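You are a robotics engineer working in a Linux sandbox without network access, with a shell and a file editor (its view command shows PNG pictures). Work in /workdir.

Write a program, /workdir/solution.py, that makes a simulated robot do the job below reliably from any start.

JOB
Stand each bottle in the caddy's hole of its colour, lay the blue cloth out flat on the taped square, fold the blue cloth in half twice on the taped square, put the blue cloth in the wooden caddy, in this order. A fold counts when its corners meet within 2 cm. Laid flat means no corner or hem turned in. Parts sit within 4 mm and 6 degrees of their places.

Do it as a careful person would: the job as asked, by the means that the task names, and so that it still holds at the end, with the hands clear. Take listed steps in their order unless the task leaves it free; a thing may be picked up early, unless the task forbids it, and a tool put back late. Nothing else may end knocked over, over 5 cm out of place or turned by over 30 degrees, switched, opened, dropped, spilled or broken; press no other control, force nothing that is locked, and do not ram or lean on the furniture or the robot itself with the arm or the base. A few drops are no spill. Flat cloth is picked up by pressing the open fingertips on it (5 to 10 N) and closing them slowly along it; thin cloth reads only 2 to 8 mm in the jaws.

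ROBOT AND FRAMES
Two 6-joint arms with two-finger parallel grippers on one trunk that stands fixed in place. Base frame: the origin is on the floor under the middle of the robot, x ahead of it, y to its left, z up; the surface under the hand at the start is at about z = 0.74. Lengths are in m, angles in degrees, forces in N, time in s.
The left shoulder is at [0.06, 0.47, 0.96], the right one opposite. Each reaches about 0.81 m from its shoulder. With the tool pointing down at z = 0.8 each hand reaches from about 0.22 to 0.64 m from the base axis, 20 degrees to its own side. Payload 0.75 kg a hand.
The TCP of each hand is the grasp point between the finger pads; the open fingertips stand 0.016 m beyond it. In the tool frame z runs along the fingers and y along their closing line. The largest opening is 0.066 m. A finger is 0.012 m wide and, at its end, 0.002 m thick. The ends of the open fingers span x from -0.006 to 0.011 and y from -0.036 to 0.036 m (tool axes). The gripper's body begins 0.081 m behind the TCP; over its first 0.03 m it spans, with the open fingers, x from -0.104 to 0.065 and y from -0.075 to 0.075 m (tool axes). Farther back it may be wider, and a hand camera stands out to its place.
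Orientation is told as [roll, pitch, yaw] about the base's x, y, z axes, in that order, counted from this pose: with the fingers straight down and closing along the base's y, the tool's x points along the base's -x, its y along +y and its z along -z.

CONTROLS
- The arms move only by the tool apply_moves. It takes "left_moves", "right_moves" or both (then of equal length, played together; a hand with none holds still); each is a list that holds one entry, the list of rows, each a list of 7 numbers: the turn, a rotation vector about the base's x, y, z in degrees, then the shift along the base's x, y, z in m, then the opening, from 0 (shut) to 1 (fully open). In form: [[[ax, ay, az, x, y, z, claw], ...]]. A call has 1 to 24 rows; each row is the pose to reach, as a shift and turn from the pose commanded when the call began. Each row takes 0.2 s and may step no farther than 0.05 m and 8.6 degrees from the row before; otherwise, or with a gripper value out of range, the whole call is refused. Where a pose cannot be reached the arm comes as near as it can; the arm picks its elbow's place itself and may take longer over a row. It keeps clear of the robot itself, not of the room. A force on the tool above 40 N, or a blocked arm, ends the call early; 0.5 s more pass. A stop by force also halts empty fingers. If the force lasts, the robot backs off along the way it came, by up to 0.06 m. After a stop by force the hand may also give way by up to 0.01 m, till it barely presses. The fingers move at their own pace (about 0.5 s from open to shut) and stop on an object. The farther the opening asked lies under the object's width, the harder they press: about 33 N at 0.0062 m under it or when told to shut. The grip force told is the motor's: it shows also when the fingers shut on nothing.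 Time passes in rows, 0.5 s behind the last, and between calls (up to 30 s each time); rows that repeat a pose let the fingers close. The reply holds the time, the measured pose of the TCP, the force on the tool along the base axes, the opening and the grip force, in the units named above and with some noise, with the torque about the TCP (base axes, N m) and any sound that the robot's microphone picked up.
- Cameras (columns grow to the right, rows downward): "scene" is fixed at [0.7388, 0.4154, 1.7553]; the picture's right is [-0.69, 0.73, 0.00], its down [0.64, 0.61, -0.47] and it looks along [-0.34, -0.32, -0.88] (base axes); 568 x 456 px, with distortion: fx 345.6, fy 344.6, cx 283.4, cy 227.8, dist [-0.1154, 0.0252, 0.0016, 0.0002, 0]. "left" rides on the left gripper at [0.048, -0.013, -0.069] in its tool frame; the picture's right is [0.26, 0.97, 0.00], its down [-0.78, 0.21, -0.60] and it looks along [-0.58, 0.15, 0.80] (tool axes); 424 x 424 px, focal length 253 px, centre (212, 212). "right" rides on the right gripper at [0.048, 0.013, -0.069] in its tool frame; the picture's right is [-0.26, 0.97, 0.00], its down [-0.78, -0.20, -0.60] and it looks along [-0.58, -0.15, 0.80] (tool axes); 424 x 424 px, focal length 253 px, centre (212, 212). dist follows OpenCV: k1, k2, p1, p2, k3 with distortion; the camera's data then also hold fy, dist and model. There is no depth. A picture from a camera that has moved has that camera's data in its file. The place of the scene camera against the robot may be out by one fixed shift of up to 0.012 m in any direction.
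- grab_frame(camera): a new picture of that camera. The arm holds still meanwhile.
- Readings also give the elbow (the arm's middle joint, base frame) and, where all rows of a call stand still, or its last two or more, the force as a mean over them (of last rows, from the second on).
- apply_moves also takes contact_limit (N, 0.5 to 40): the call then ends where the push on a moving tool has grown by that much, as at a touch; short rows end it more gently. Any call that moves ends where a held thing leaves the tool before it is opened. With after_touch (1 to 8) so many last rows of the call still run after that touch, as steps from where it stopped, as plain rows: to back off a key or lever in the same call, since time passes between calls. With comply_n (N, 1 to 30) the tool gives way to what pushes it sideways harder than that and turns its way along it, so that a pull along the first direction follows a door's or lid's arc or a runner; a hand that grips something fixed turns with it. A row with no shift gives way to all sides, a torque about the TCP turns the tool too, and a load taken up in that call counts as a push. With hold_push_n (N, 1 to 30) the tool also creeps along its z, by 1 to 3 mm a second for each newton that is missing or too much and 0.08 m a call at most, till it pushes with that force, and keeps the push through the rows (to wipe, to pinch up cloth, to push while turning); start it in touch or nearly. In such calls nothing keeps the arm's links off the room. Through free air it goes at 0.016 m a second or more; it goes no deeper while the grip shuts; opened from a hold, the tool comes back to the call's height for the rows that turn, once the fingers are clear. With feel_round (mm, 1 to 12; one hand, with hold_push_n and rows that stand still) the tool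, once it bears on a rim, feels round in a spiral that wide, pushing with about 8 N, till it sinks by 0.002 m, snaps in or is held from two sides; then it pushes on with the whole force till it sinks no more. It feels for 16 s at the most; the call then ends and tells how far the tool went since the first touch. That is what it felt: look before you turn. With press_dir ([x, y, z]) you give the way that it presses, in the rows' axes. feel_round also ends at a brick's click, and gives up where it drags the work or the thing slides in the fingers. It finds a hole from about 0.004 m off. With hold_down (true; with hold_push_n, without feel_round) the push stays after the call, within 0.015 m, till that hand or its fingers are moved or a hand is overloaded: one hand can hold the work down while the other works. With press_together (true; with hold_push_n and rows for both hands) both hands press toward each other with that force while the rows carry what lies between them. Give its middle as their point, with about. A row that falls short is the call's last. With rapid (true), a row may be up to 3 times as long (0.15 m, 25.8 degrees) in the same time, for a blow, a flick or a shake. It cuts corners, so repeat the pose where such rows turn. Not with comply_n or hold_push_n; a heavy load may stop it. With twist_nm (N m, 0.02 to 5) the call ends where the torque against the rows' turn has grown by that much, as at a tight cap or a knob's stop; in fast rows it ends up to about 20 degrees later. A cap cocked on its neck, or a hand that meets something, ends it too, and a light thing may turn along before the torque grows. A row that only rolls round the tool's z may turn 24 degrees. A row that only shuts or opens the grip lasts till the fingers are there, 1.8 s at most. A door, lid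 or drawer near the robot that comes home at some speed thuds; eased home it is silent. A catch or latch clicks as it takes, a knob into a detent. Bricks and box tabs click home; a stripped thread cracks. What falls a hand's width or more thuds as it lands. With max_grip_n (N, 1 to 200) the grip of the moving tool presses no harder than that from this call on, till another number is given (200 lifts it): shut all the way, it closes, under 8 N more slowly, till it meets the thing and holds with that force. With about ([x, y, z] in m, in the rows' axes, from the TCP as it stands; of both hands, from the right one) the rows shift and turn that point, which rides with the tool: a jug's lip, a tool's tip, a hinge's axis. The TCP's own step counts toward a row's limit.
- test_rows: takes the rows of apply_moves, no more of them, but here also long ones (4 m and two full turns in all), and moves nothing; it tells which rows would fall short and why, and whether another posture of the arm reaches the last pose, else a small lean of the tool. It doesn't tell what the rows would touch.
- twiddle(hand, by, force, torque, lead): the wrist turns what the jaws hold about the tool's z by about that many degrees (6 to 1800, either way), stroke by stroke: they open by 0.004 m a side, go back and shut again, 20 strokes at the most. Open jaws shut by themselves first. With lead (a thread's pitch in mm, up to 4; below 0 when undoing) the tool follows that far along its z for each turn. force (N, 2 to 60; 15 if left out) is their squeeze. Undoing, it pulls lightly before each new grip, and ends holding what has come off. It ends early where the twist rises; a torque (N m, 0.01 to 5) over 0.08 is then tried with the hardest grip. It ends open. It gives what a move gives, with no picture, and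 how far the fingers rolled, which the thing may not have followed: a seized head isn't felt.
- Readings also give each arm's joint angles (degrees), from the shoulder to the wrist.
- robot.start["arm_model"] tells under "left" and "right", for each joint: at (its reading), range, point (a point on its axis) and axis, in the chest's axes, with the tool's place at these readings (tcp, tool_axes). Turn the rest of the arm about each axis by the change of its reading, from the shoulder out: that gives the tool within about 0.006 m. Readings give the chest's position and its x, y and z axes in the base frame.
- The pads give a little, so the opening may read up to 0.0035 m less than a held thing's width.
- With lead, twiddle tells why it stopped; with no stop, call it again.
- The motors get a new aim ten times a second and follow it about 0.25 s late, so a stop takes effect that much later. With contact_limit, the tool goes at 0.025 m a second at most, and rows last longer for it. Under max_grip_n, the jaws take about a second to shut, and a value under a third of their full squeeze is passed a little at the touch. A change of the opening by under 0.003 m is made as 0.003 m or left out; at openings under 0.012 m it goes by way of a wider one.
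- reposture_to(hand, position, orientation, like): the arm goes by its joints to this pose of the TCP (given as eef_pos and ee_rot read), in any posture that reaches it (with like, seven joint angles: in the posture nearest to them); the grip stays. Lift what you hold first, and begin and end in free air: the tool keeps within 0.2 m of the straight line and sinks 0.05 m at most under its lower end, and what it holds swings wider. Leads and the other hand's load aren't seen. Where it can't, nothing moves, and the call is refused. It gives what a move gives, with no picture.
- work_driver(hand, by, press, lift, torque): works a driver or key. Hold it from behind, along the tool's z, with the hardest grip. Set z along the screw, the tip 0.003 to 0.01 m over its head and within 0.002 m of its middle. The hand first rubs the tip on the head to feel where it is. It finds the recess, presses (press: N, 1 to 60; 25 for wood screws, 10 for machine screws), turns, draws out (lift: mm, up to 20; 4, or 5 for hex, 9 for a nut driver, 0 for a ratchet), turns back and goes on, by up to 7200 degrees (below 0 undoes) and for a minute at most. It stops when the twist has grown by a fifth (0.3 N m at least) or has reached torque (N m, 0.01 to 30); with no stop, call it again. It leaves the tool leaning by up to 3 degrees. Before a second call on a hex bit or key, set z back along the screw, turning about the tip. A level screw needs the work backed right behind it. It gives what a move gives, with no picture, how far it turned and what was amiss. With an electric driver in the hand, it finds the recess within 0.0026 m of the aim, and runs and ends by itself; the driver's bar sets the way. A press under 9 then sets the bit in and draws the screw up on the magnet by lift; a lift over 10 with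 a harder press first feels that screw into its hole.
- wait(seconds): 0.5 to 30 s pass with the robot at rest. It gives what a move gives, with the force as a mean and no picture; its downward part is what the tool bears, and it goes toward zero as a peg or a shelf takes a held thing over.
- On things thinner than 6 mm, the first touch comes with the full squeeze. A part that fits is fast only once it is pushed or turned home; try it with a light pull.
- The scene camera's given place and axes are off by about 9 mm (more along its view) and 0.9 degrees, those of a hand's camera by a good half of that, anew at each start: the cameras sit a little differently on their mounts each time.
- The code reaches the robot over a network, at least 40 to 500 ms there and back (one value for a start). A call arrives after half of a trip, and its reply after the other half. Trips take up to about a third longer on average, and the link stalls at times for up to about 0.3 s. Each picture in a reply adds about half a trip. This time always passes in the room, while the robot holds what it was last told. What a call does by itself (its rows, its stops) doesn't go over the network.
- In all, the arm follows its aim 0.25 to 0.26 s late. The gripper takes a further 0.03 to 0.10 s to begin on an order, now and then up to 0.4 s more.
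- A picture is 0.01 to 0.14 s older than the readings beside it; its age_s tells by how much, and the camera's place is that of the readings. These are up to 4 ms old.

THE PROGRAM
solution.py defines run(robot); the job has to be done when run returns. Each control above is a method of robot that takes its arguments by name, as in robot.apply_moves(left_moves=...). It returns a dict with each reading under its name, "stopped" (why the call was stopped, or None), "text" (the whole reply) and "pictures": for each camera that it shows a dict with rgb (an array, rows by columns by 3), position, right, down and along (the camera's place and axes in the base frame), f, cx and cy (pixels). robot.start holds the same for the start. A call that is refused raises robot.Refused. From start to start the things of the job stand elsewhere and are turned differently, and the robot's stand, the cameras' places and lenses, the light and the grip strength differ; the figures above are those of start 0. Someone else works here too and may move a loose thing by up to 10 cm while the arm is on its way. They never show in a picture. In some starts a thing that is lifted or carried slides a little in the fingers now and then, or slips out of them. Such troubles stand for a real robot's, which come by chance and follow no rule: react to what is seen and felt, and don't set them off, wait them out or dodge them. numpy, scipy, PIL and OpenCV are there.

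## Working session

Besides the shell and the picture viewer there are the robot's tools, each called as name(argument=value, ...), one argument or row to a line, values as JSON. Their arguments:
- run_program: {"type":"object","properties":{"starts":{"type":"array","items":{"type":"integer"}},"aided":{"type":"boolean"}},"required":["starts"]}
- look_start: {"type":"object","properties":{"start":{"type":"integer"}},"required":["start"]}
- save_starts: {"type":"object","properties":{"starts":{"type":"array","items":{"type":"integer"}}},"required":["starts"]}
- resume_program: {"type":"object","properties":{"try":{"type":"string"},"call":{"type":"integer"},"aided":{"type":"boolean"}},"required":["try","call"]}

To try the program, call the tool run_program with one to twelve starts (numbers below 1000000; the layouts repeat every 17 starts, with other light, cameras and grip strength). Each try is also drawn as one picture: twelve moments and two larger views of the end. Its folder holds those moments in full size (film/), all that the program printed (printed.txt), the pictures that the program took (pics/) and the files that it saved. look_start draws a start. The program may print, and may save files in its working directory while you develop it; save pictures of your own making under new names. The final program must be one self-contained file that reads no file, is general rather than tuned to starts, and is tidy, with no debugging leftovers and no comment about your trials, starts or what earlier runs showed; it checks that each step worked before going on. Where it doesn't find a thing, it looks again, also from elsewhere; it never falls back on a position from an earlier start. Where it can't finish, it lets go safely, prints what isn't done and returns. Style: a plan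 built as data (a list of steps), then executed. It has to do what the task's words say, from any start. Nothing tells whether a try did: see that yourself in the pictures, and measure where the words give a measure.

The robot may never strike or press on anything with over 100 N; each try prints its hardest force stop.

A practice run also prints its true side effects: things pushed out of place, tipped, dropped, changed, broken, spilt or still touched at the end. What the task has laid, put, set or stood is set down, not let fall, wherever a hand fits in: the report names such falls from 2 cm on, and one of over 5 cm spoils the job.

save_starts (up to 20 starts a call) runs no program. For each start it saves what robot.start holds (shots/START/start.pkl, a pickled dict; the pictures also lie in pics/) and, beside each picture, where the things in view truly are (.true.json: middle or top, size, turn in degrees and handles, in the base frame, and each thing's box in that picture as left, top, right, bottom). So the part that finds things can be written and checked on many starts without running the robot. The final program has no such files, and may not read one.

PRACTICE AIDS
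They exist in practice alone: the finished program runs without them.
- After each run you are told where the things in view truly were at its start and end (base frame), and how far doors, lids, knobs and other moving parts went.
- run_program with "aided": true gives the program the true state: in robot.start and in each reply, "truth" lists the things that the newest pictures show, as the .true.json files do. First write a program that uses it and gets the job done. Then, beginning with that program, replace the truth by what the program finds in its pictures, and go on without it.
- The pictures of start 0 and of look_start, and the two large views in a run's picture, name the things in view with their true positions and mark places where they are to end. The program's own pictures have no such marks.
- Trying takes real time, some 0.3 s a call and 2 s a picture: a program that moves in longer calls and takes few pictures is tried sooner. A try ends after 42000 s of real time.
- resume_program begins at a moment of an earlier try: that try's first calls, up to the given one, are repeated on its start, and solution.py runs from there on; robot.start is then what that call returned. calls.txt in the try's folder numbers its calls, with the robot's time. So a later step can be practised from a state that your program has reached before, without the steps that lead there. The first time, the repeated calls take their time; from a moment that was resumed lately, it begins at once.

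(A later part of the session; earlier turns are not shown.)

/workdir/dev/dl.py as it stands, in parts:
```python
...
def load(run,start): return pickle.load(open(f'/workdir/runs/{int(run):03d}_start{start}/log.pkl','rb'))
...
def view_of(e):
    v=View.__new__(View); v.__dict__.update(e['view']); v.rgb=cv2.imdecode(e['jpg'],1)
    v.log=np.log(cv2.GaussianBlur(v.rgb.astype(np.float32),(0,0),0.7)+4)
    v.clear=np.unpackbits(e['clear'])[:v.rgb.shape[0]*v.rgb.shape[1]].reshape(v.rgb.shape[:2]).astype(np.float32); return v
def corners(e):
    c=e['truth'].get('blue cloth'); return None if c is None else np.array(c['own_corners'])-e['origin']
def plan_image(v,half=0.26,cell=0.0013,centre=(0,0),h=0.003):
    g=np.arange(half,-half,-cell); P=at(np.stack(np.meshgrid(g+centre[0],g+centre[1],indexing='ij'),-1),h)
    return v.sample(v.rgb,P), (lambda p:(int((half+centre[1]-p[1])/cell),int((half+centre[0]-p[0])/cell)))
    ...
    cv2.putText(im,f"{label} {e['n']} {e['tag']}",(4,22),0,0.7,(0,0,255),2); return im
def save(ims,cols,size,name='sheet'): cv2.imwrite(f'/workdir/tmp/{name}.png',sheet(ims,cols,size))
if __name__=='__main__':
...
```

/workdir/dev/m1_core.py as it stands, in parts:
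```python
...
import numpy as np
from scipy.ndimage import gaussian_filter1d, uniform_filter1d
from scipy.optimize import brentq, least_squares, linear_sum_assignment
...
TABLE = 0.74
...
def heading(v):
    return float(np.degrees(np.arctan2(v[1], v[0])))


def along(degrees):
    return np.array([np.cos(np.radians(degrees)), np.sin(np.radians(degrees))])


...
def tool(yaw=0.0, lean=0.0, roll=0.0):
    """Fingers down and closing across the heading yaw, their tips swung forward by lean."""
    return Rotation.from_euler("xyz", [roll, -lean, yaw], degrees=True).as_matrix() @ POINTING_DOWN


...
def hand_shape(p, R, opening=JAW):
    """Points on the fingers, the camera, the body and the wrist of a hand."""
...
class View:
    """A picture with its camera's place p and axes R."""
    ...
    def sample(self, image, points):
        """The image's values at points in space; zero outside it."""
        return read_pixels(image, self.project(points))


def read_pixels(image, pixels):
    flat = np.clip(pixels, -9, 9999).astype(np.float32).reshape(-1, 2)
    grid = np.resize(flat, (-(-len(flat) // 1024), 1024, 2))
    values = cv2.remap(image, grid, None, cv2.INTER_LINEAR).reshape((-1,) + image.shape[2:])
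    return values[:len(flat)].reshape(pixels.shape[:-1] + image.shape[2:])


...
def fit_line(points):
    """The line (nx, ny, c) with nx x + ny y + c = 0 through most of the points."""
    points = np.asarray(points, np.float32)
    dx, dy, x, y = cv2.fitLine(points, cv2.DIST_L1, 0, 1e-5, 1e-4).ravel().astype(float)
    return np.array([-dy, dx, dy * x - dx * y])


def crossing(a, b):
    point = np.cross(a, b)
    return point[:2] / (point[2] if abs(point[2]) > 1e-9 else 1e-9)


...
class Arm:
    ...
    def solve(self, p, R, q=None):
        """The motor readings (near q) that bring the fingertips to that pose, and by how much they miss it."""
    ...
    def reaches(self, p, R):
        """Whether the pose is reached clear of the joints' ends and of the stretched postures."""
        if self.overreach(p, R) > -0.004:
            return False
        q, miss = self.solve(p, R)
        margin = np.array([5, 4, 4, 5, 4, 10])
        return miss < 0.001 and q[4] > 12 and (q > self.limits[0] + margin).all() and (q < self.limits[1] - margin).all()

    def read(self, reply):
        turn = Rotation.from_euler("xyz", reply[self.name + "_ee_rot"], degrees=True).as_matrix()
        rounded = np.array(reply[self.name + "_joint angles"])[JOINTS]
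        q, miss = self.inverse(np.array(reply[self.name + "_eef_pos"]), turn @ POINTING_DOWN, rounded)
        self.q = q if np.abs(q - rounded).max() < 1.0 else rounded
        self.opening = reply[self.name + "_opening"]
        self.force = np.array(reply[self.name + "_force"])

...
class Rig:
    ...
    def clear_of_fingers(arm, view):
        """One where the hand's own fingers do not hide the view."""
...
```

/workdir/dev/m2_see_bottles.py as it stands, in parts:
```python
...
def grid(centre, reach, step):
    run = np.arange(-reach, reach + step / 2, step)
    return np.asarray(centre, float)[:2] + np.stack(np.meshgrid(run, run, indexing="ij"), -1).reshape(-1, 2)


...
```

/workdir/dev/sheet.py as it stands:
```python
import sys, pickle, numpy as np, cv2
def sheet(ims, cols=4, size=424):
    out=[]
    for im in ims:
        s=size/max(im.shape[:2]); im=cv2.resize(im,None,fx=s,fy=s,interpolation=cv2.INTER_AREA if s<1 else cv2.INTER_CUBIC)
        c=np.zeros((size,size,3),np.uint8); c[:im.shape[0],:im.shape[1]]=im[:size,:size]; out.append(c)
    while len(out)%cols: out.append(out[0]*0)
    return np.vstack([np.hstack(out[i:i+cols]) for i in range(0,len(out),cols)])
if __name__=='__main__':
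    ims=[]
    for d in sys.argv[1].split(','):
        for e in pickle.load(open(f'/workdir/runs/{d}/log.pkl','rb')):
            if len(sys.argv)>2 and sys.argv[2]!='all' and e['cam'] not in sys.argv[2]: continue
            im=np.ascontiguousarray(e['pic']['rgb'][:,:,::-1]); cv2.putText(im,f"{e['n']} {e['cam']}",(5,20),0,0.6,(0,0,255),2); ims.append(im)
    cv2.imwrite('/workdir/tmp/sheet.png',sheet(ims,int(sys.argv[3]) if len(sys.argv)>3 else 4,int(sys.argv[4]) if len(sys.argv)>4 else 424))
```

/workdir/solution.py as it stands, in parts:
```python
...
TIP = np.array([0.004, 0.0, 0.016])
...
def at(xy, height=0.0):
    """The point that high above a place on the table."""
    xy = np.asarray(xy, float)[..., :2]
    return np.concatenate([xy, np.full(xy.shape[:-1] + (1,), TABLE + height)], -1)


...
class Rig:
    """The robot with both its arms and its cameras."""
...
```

View /workdir/tmp/sheet.png

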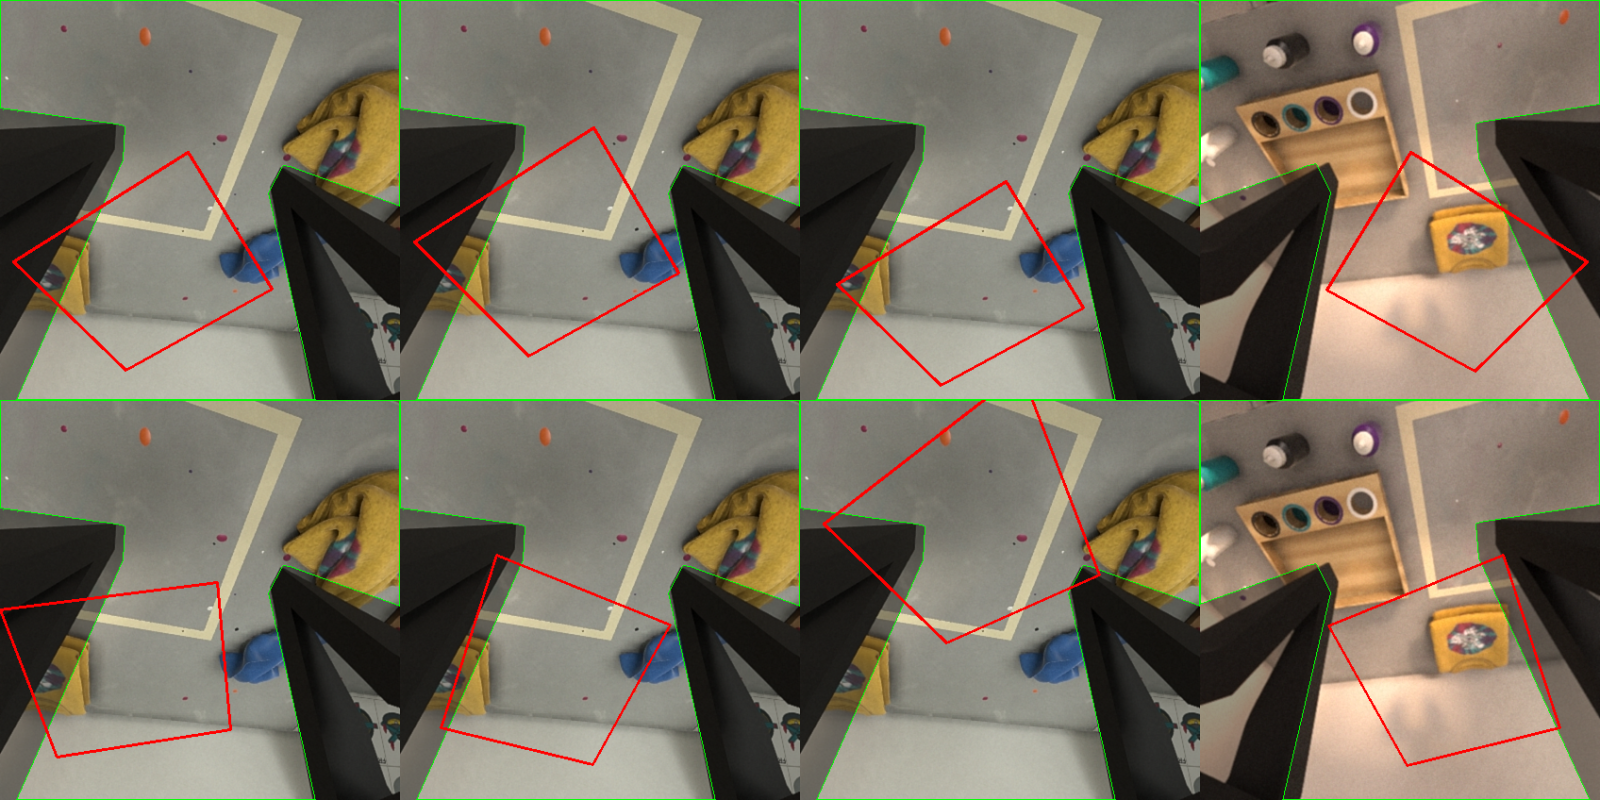

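```bash
cd /workdir/dev; cat > t15.py <<'E'
from dl import *
s=pickle.load(open('../shots/0/start.pkl','rb'))
class F: start=s
rig=Rig(F); rig.calibration.rough_stand=np.array([-0.432,0,0])
L,Rr=rig.arms['left'],rig.arms['right']
V={}
for a in (L,Rr):
    v=View(s['pictures'][a.name]); v.clear=rig.clear_of_fingers(a,v); V[a.name]=v
def cover(arm,p,R,pts):
    v=V[arm.name]; t=p-R@TIP; v.p,v.R=t+R@arm.mount[0],R@arm.mount[1]
    return (v.sample(v.clear,pts)>0.99).mean(),v.p
sq=at(np.stack(np.meshgrid(np.linspace(-.2,.2,30),np.linspace(-.22,.22,30)),-1).reshape(-1,2))
res=[]
for x,y,z,yaw,lean in product((-0.2,-0.16,-0.12,-0.08,-0.04,0),(0.12,0.15,0.18,0.21),(1.04,1.08,1.12,1.16),(-15,-30,-45,-60,-75,-90),(-10,0,10,20,30)):
    p,R=np.array([x,y,z]),tool(yaw,lean)
    c,cp=cover(L,p,R,sq)
    if c<0.85: continue
    gap=2*hand_shape(p,R)[:,1].min()
    if gap>0.06 and L.reaches(p,R): res.append((round(float(c),3),x,y,z,yaw,lean,round(float(gap),3),L.solve(p,R)[0].round(),cp.round(2)))
for z in (1.04,1.08,1.12,1.16):
    for r in [r for r in sorted(res,key=lambda r:-r[0]) if r[3]==z][:4]: print(r)
reg=at(np.stack(np.meshgrid(np.linspace(-.19,0.0,20),np.linspace(-.6,-.19,30)),-1).reshape(-1,2),0.08)
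res=[]
for x,y,z,yaw,lean in product((-0.16,-0.12,-0.08,-0.04),(-0.52,-0.46,-0.4,-0.34,-0.28,),(1.02,1.08,1.14),(-30,0,30),(20,10,0,-10)):
    p,R=np.array([x,y,z]),tool(yaw,lean)
    c,cp=cover(Rr,p,R,reg)
    if c>0.7 and Rr.reaches(p,R): res.append((round(float(c),3),x,y,z,yaw,lean,cp.round(2)))
for z in (1.02,1.08,1.14): 
    for r in [r for r in sorted(res,key=lambda r:-r[0]) if r[3]==z][:4]: print(r)
E
python3 t15.py
```

```text
(0.932, -0.2, 0.21, 1.04, -60, 30, 0.267, array([ 55., -29., 123.,   3.,  56.,  -6.]), array([-0.25,  0.27,  1.09]))
(0.914, -0.08, 0.21, 1.04, -90, 10, 0.241, array([ 38.,   2.,  89.,   8.,  83., -53.]), array([-0.09,  0.27,  1.12]))
(0.911, -0.2, 0.18, 1.04, -60, 30, 0.207, array([ 59., -24., 119.,   1.,  54.,  -1.]), array([-0.25,  0.24,  1.09]))
(0.911, -0.08, 0.21, 1.04, -90, 0, 0.204, array([ 42.,   7.,  83.,  -0.,  91., -48.]), array([-0.09,  0.25,  1.13]))
(0.937, -0.08, 0.21, 1.08, -90, 10, 0.241, array([ 38.,   2.,  81.,   8.,  91., -52.]), array([-0.09,  0.27,  1.16]))
(0.933, -0.16, 0.21, 1.08, -75, 10, 0.208, array([ 48., -10.,  95.,   4.,  86., -27.]), array([-0.19,  0.26,  1.16]))
(0.929, -0.16, 0.21, 1.08, -75, 20, 0.249, array([ 45., -16., 103.,  10.,  76., -31.]), array([-0.19,  0.27,  1.15]))
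(0.928, -0.2, 0.18, 1.08, -60, 20, 0.167, array([ 59., -17., 104.,   0.,  74.,  -1.]), array([-0.25,  0.23,  1.15]))
(0.957, -0.08, 0.21, 1.12, -90, 10, 0.241, array([ 38.,   4.,  71.,   8.,  99., -51.]), array([-0.09,  0.27,  1.2 ]))
(0.956, -0.08, 0.18, 1.12, -90, 0, 0.144, array([ 45.,  14.,  57.,  -0., 109., -45.]), array([-0.09,  0.22,  1.21]))
(0.956, -0.08, 0.21, 1.12, -90, 0, 0.204, array([ 42.,   9.,  64.,  -0., 107., -48.]), array([-0.09,  0.25,  1.21]))
(0.953, -0.16, 0.21, 1.12, -75, 10, 0.208, array([ 48.,  -9.,  86.,   4.,  94., -26.]), array([-0.19,  0.26,  1.2 ]))
(0.976, -0.16, 0.21, 1.16, -75, 10, 0.208, array([ 48.,  -7.,  75.,   5., 102., -25.]), array([-0.19,  0.26,  1.24]))
(0.974, -0.08, 0.18, 1.16, -90, 0, 0.144, array([ 45.,  19.,  40.,  -0., 120., -45.]), array([-0.09,  0.22,  1.25]))
(0.974, -0.08, 0.21, 1.16, -90, 0, 0.204, array([ 42.,  13.,  50.,  -0., 117., -48.]), array([-0.09,  0.25,  1.25]))
(0.969, -0.08, 0.21, 1.16, -90, 10, 0.241, array([ 38.,   7.,  59.,   8., 108., -49.]), array([-0.09,  0.27,  1.24]))
(0.832, -0.16, -0.4, 1.02, 30, 0, array([-0.2 , -0.41,  1.1 ]))
(0.817, -0.12, -0.34, 1.02, 30, -10, array([-0.15, -0.34,  1.11]))
(0.807, -0.16, -0.34, 1.02, 0, 10, array([-0.22, -0.33,  1.1 ]))
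(0.807, -0.16, -0.34, 1.02, 30, -10, array([-0.19, -0.34,  1.11]))
(0.937, -0.12, -0.34, 1.08, 30, -10, array([-0.15, -0.34,  1.17]))
(0.935, -0.16, -0.34, 1.08, 30, -10, array([-0.19, -0.34,  1.17]))
(0.91, -0.16, -0.34, 1.08, 30, 0, array([-0.2 , -0.35,  1.16]))
(0.908, -0.16, -0.34, 1.08, 0, 10, array([-0.22, -0.33,  1.16]))
(0.99, -0.16, -0.28, 1.14, 30, -10, array([-0.19, -0.28,  1.23]))
(0.972, -0.16, -0.34, 1.14, 30, -10, array([-0.19, -0.34,  1.23]))
(0.97, -0.12, -0.34, 1.14, 30, -10, array([-0.15, -0.34,  1.23]))
(0.968, -0.16, -0.34, 1.14, 30, 0, array([-0.2 , -0.35,  1.22]))
```

```bash
cd /workdir/dev; cat > m3_see_cloth.py <<'E'
# ---------------------------------------------------------------- seeing the cloth

STRIDE = 0.002


def blueness(view):
    """Per pixel: about 1 on the blue cloth, 0 or less on the table and the other things."""
    red, green, blue = np.moveaxis(view.log - view.grey, -1, 0)
    return np.minimum(blue - red, 2.6 * (blue - green))


def side_of(points):
    """The line through a stretch of outline, its direction from first to last, and how much it wavers."""
    line = fit_line(points)
    way = np.array([line[1], -line[0]])
    return line, way * np.sign(way @ (points[-1] - points[0]) + 1e-12), float(np.std(points @ line[:2]))


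class Vertex:
    """A pointed place of an outline, with the ways along its two sides."""

    def __init__(self, points, index):
        self.index = index
        sides = [side_of(points[(index + sign * np.arange(3, 18)) % len(points)]) for sign in (-1, 1)]
        self.ways = np.array([side[1] for side in sides])
        self.angle = (heading(self.ways[0]) - heading(self.ways[1])) % 360
        self.outward = -along(heading(self.ways[1]) + self.angle / 2)
        self.apex = crossing(sides[0][0], sides[1][0])
        self.blunt = float(np.linalg.norm(points - self.apex, axis=1).min())
        self.waver = sides[0][2] + sides[1][2]
        self.place = self.apex if self.blunt < 0.005 else points[index]

    @property
    def unlike_corner(self):
        """Below about 2 for a corner of the cloth that lies free."""
        return abs(self.angle - 88) / 15 + max(0.0, self.blunt - 0.0015) / 0.0015 + self.waver / 0.0012


class Outline:
    """The cloth's outline on the table, anticlockwise, as far as all the views agree on it."""

    def __init__(self, views, centre=(0.0, 0.0), reach=0.32):
        cell = reach / 250
        run = np.arange(-250, 251) * cell
        places = at(np.asarray(centre)[:2] + np.stack(np.meshgrid(run, run), -1), 0.002)
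        blue = np.full(places.shape[:2], np.inf)
        for view in views:
            shade, clear = np.moveaxis(view.sample(np.dstack([blueness(view), view.clear]), places), -1, 0)
            blue = np.where(clear > 0.99, np.minimum(blue, shade), blue)
        unseen = np.isinf(blue)
        unseen[[0, -1]] = unseen[:, [0, -1]] = True
        mask = cv2.morphologyEx((~unseen & (blue > 0.4)).astype(np.uint8), cv2.MORPH_CLOSE, np.ones((3, 3), np.uint8))
        contours = cv2.findContours(mask, cv2.RETR_EXTERNAL, cv2.CHAIN_APPROX_NONE)[0]
        contour = max(contours, key=cv2.contourArea, default=None)
        self.area = 0.0 if contour is None else cv2.contourArea(contour) * cell ** 2
        self.found, self.vertices = self.area > 0.0008, []
        if not self.found:
            return
        moments = cv2.moments(contour)
        self.centre = places[0, 0, :2] + cell * np.array([moments["m10"], moments["m01"]]) / moments["m00"]
        ring = gaussian_filter1d(contour[::-1, 0].astype(float), 0.0012 / cell, axis=0, mode="wrap")
        lengths = np.r_[0, np.cumsum(np.linalg.norm(np.diff(ring, axis=0), axis=1))] * cell
        ring = np.stack([np.interp(np.arange(0, lengths[-1], STRIDE), lengths, column) for column in ring.T], -1)
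        self.points = places[0, 0, :2] + cell * ring
        self.true_edge = read_pixels(cv2.dilate(unseen.astype(np.float32), np.ones((5, 5), np.uint8)), ring) < 0.01
        back, on = np.roll(self.points, 10, 0) - self.points, np.roll(self.points, -10, 0) - self.points
        angles = np.degrees(np.arctan2(back[:, 1], back[:, 0]) - np.arctan2(on[:, 1], on[:, 0])) % 360
        pointed = (angles < 145) & (angles == minimum_filter1d(angles, 19, mode="wrap"))
        pointed &= minimum_filter1d(self.true_edge, 21, mode="wrap")
        self.vertices = [Vertex(self.points, index) for index in np.flatnonzero(pointed)]

    def depth(self, place):
        """How far a place lies inside the outline; below zero outside it."""
        return cv2.pointPolygonTest(self.points.astype(np.float32) * 1000, tuple(1000 * float(x) for x in place[:2]), True) / 1000
E
sed -i 's/from scipy.ndimage import gaussian_filter1d, uniform_filter1d/from scipy.ndimage import gaussian_filter1d, minimum_filter1d, uniform_filter1d/' m1_core.py
rm NOTES_tmp
python3 - <<'E'
s=open('/workdir/dev/dl.py').read()
s=s.replace("def save(ims","""def draw_outline(es,label='',half=0.26,cell=0.0013,centre=(0,0),o=None):
    vs=[view_of(e) for e in es]; o=o or Outline(vs); im,px=plan_image(vs[0],half,cell,centre); im=np.ascontiguousarray(im[...,::-1])
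    if len(vs)>1:
        im2=plan_image(vs[1],half,cell,centre)[0][...,::-1]; g=np.arange(half,-half,-cell); P=at(np.stack(np.meshgrid(g+centre[0],g+centre[1],indexing='ij'),-1))
        bad=vs[0].sample(vs[0].clear,P)<0.99; im[bad]=im2[bad]
    if o.found:
        for p,t in zip(o.points[::2],o.true_edge[::2]): cv2.circle(im,px(p),0,(255,255,255) if t else (0,0,255))
        for v in o.vertices:
            cv2.line(im,px(v.place),px(v.place+0.015*v.outward),(0,255,255),1); cv2.putText(im,f"{v.angle:.0f}/{v.unlike_corner:.1f}",px(v.place+0.03*v.outward+[0,0.03]),0,0.42,(0,255,255),1)
    c=corners(es[0])
    if c is not None:
        for i,p in enumerate(c): cv2.circle(im,px(p),3,[(0,0,255),(0,255,0),(0,160,255),(255,0,255)][i],1)
    cv2.putText(im,f"{label} {es[0]['n']} {es[0]['tag']}",(4,18),0,0.6,(0,0,255),2); return im
def save(ims""")
open('/workdir/dev/dl.py','w').write(s)
E
cat > t17.py <<'E'
from dl import *
ims=[];rows=[]
for s in range(7):
    L=load(6,s)
    for c in range(7):
        es=[e for e in L if e['tag'] in (f'c{c}l',f'c{c}r')]
        if len(es)<2: continue
        o=Outline([view_of(e) for e in es]); C=corners(es[0])
        for v in o.vertices:
            d=np.linalg.norm(C[:,:2]-v.place,axis=1); rows.append((d.min(),C[d.argmin(),2]-TABLE,v.angle,v.blunt,v.waver,v.unlike_corner))
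        if s in (1,5,6) and c<5: ims.append(draw_outline(es,f's{s}',o=o))
rows=np.array(rows); true=rows[:,0]<0.012
print(len(rows),true.sum())
for th in (1,1.5,2,2.5,3,4,6): print(th,(rows[true,5]<th).sum(),(rows[~true,5]<th).sum())
print(np.percentile(rows[true]*[1000,1000,1,1000,1000,1],[10,25,50,75,90],axis=0).round(1)); print(np.percentile(rows[~true]*[1000,1000,1,1000,1000,1],[10,25,50,75,90],axis=0).round(1))
save(ims,5,380)
E
time python3 t17.py
```

```text
274 77
1 9 1
1.5 26 8
2 31 16
2.5 40 30
3 44 45
4 52 98
6 69 157
[[  1.9   1.   61.1   0.8   0.4   1. ]
 [  2.5   1.   82.2   1.6   0.5   1.3]
 [  4.6   3.   91.7   2.4   0.9   2.3]
 [  7.2  10.   98.6   3.6   1.5   4.7]
 [ 10.3  18.2 118.2   7.5   2.4   6.4]]
[[ 20.5   1.   60.2   0.7   0.6   2.1]
 [ 33.    1.   91.6   1.    0.8   3.1]
 [ 54.7   3.  111.5   2.    1.3   4. ]
 [ 75.1  13.  130.2   3.6   2.3   5.5]
 [ 93.2  23.4 142.7   8.    3.2   9. ]]
real	0m5.294s
user	0m4.307s
sys	0m1.081s
```

View /workdir/tmp/sheet.png

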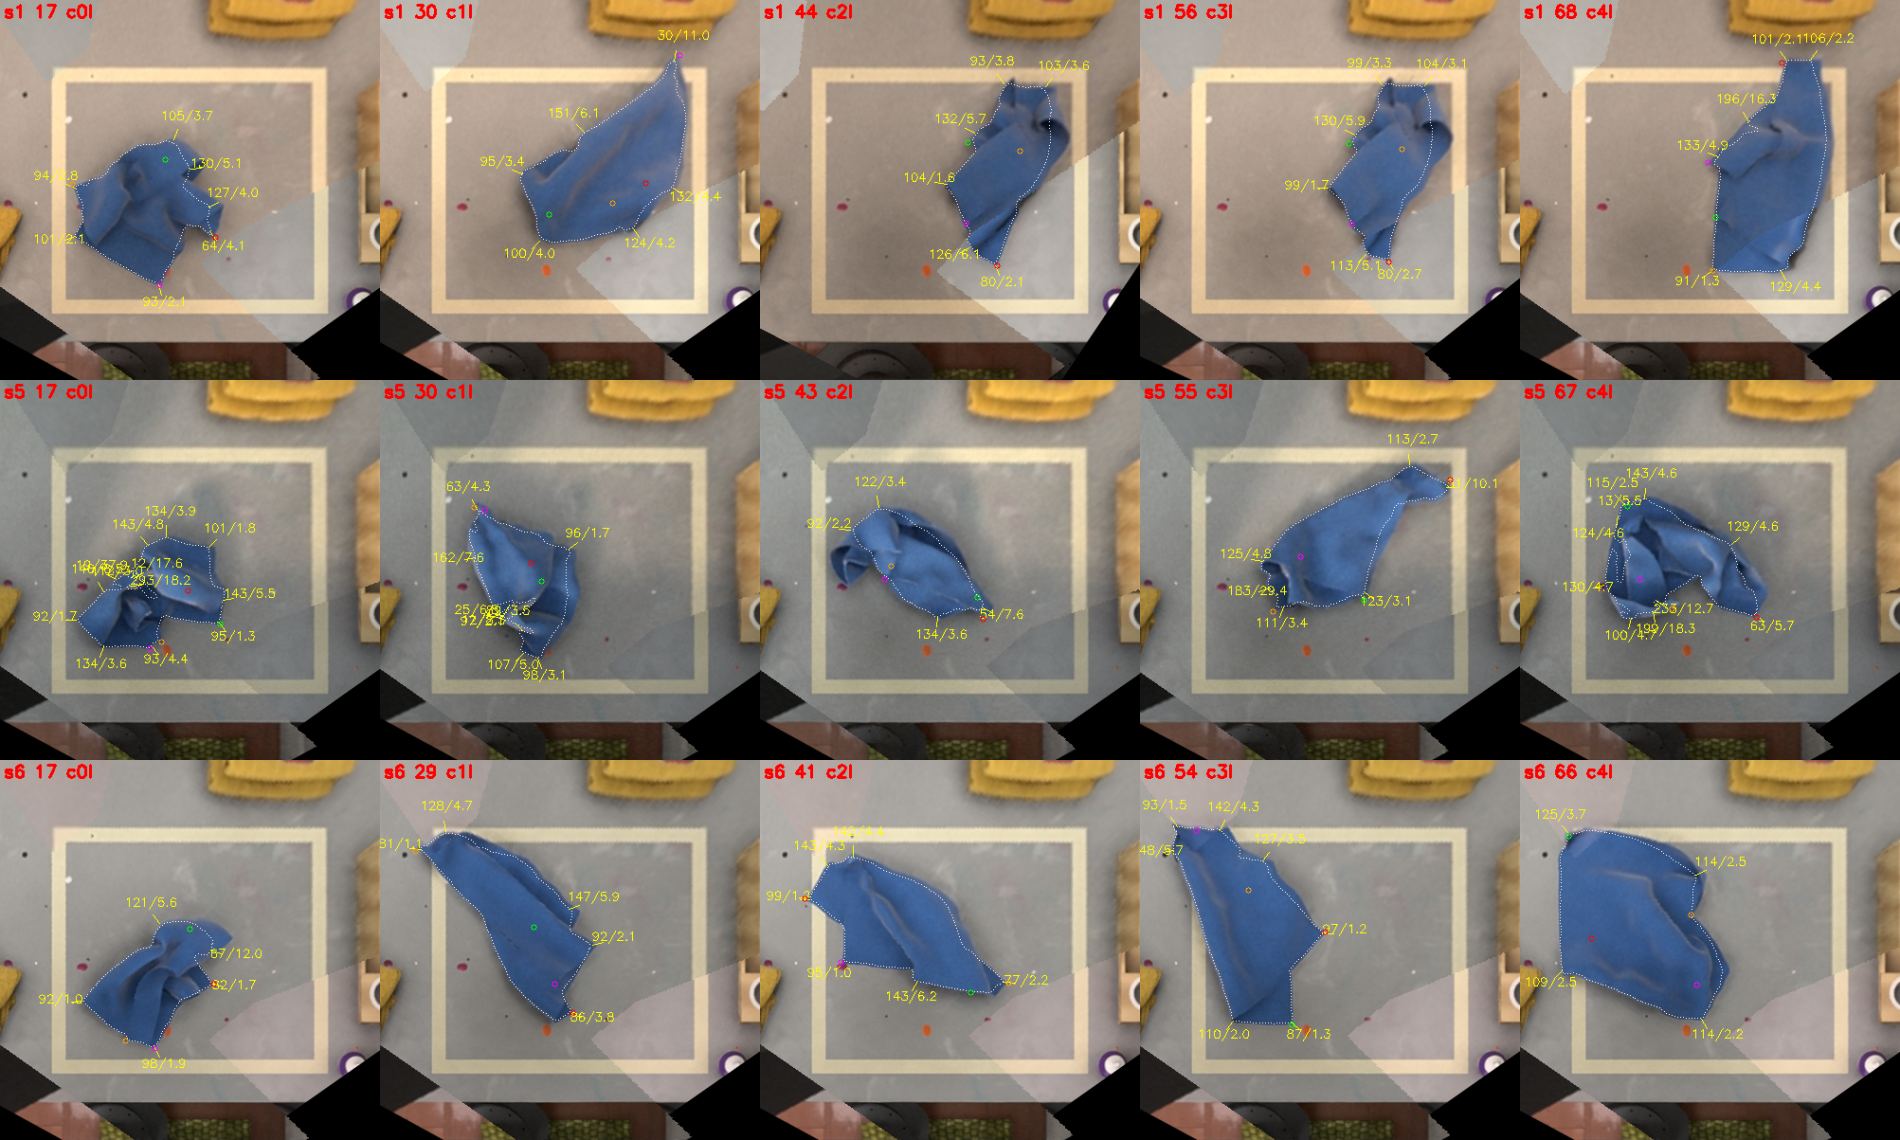

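```bash
cd /workdir/dev; python3 - <<'E'
from dl import *
L=load(6,5); e=[e for e in L if e['tag']=='c0l'][0]; v=view_of(e)
o=Outline([v]); P=grid(o.centre,0.05,0.002); px=v.sample(v.log-v.grey,at(P,0.002)); b=v.sample(blueness(v),at(P,0.002))
print(np.exp(v.grey)); 
for lo,hi in ((-3,-1.5),(-1.5,-1.2),(-1.2,-0.9),(-0.9,-0.6),(-0.6,-0.3),(-0.3,0.5)):
    k=(px.mean(1)>lo)&(px.mean(1)<hi)
    if k.any(): print(lo,hi,k.sum(),np.percentile(b[k],[2,10,50,90]).round(2),np.percentile((px[k,2]-px[k,0]),[2,10,50,90]).round(2),np.percentile((px[k,2]-px[k,1]),[2,10,50,90]).round(2))
# shadows on the table, and the other hand's fingers
for s in range(7):
    e=[e for e in load(6,s) if e['tag']=='c1l'][0]; v=view_of(e); d=v.log-v.grey; f=v.clear<0.5; b=blueness(v)
    print(s,'fingers',np.percentile(b[f&(d.mean(2)<-0.7)],[50,95]).round(2),np.percentile(d.mean(2)[f],50).round(2),'cloth',np.percentile(b[b>0.4],[10,50,90]).round(2),np.percentile((d[...,2]-d[...,1])[b>0.4],[10,50]).round(2),np.percentile(d.mean(2)[b>0.4],[5,50,95]).round(2))
E
```

```text
[138.1255 138.1872 134.4296]
-3 -1.5 2 [0.94 0.94 0.95 0.96] [0.94 0.94 0.95 0.96] [0.52 0.52 0.54 0.55]
-1.5 -1.2 106 [0.75 0.83 1.03 1.1 ] [0.75 0.83 1.03 1.1 ] [0.43 0.46 0.52 0.57]
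-1.2 -0.9 361 [0.59 0.69 0.92 1.02] [0.59 0.69 0.92 1.02] [0.35 0.4  0.48 0.51]
-0.9 -0.6 639 [0.4  0.55 0.77 0.95] [0.4  0.55 0.77 0.95] [0.28 0.34 0.43 0.49]
-0.6 -0.3 782 [0.02 0.05 0.55 0.75] [0.03 0.05 0.55 0.75] [0.01 0.03 0.33 0.39]
-0.3 0.5 711 [0.01 0.02 0.57 0.73] [0.01 0.02 0.57 0.73] [0.01 0.02 0.31 0.37]
0 fingers [-0.06  0.03] -1.16 cloth [0.59 0.8  0.93] [0.35 0.43] [-0.8  -0.53 -0.18]
1 fingers [-0.09 -0.02] -1.33 cloth [0.51 0.74 0.88] [0.31 0.41] [-0.65 -0.47 -0.28]
2 fingers [-0.08  0.03] -1.41 cloth [0.67 0.88 0.94] [0.38 0.45] [-0.82 -0.51 -0.4 ]
3 fingers [-0.15 -0.04] -1.11 cloth [0.66 0.89 0.95] [0.36 0.45] [-0.63 -0.42 -0.32]
4 fingers [-0.1  -0.03] -1.37 cloth [0.62 0.86 0.93] [0.36 0.44] [-0.87 -0.63 -0.44]
5 fingers [-0.1  -0.01] -1.25 cloth [0.5  0.72 0.86] [0.29 0.38] [-0.85 -0.39 -0.09]
6 fingers [-0.04  0.01] -1.12 cloth [0.69 0.89 0.94] [0.38 0.45] [-0.65 -0.48 -0.36]
```

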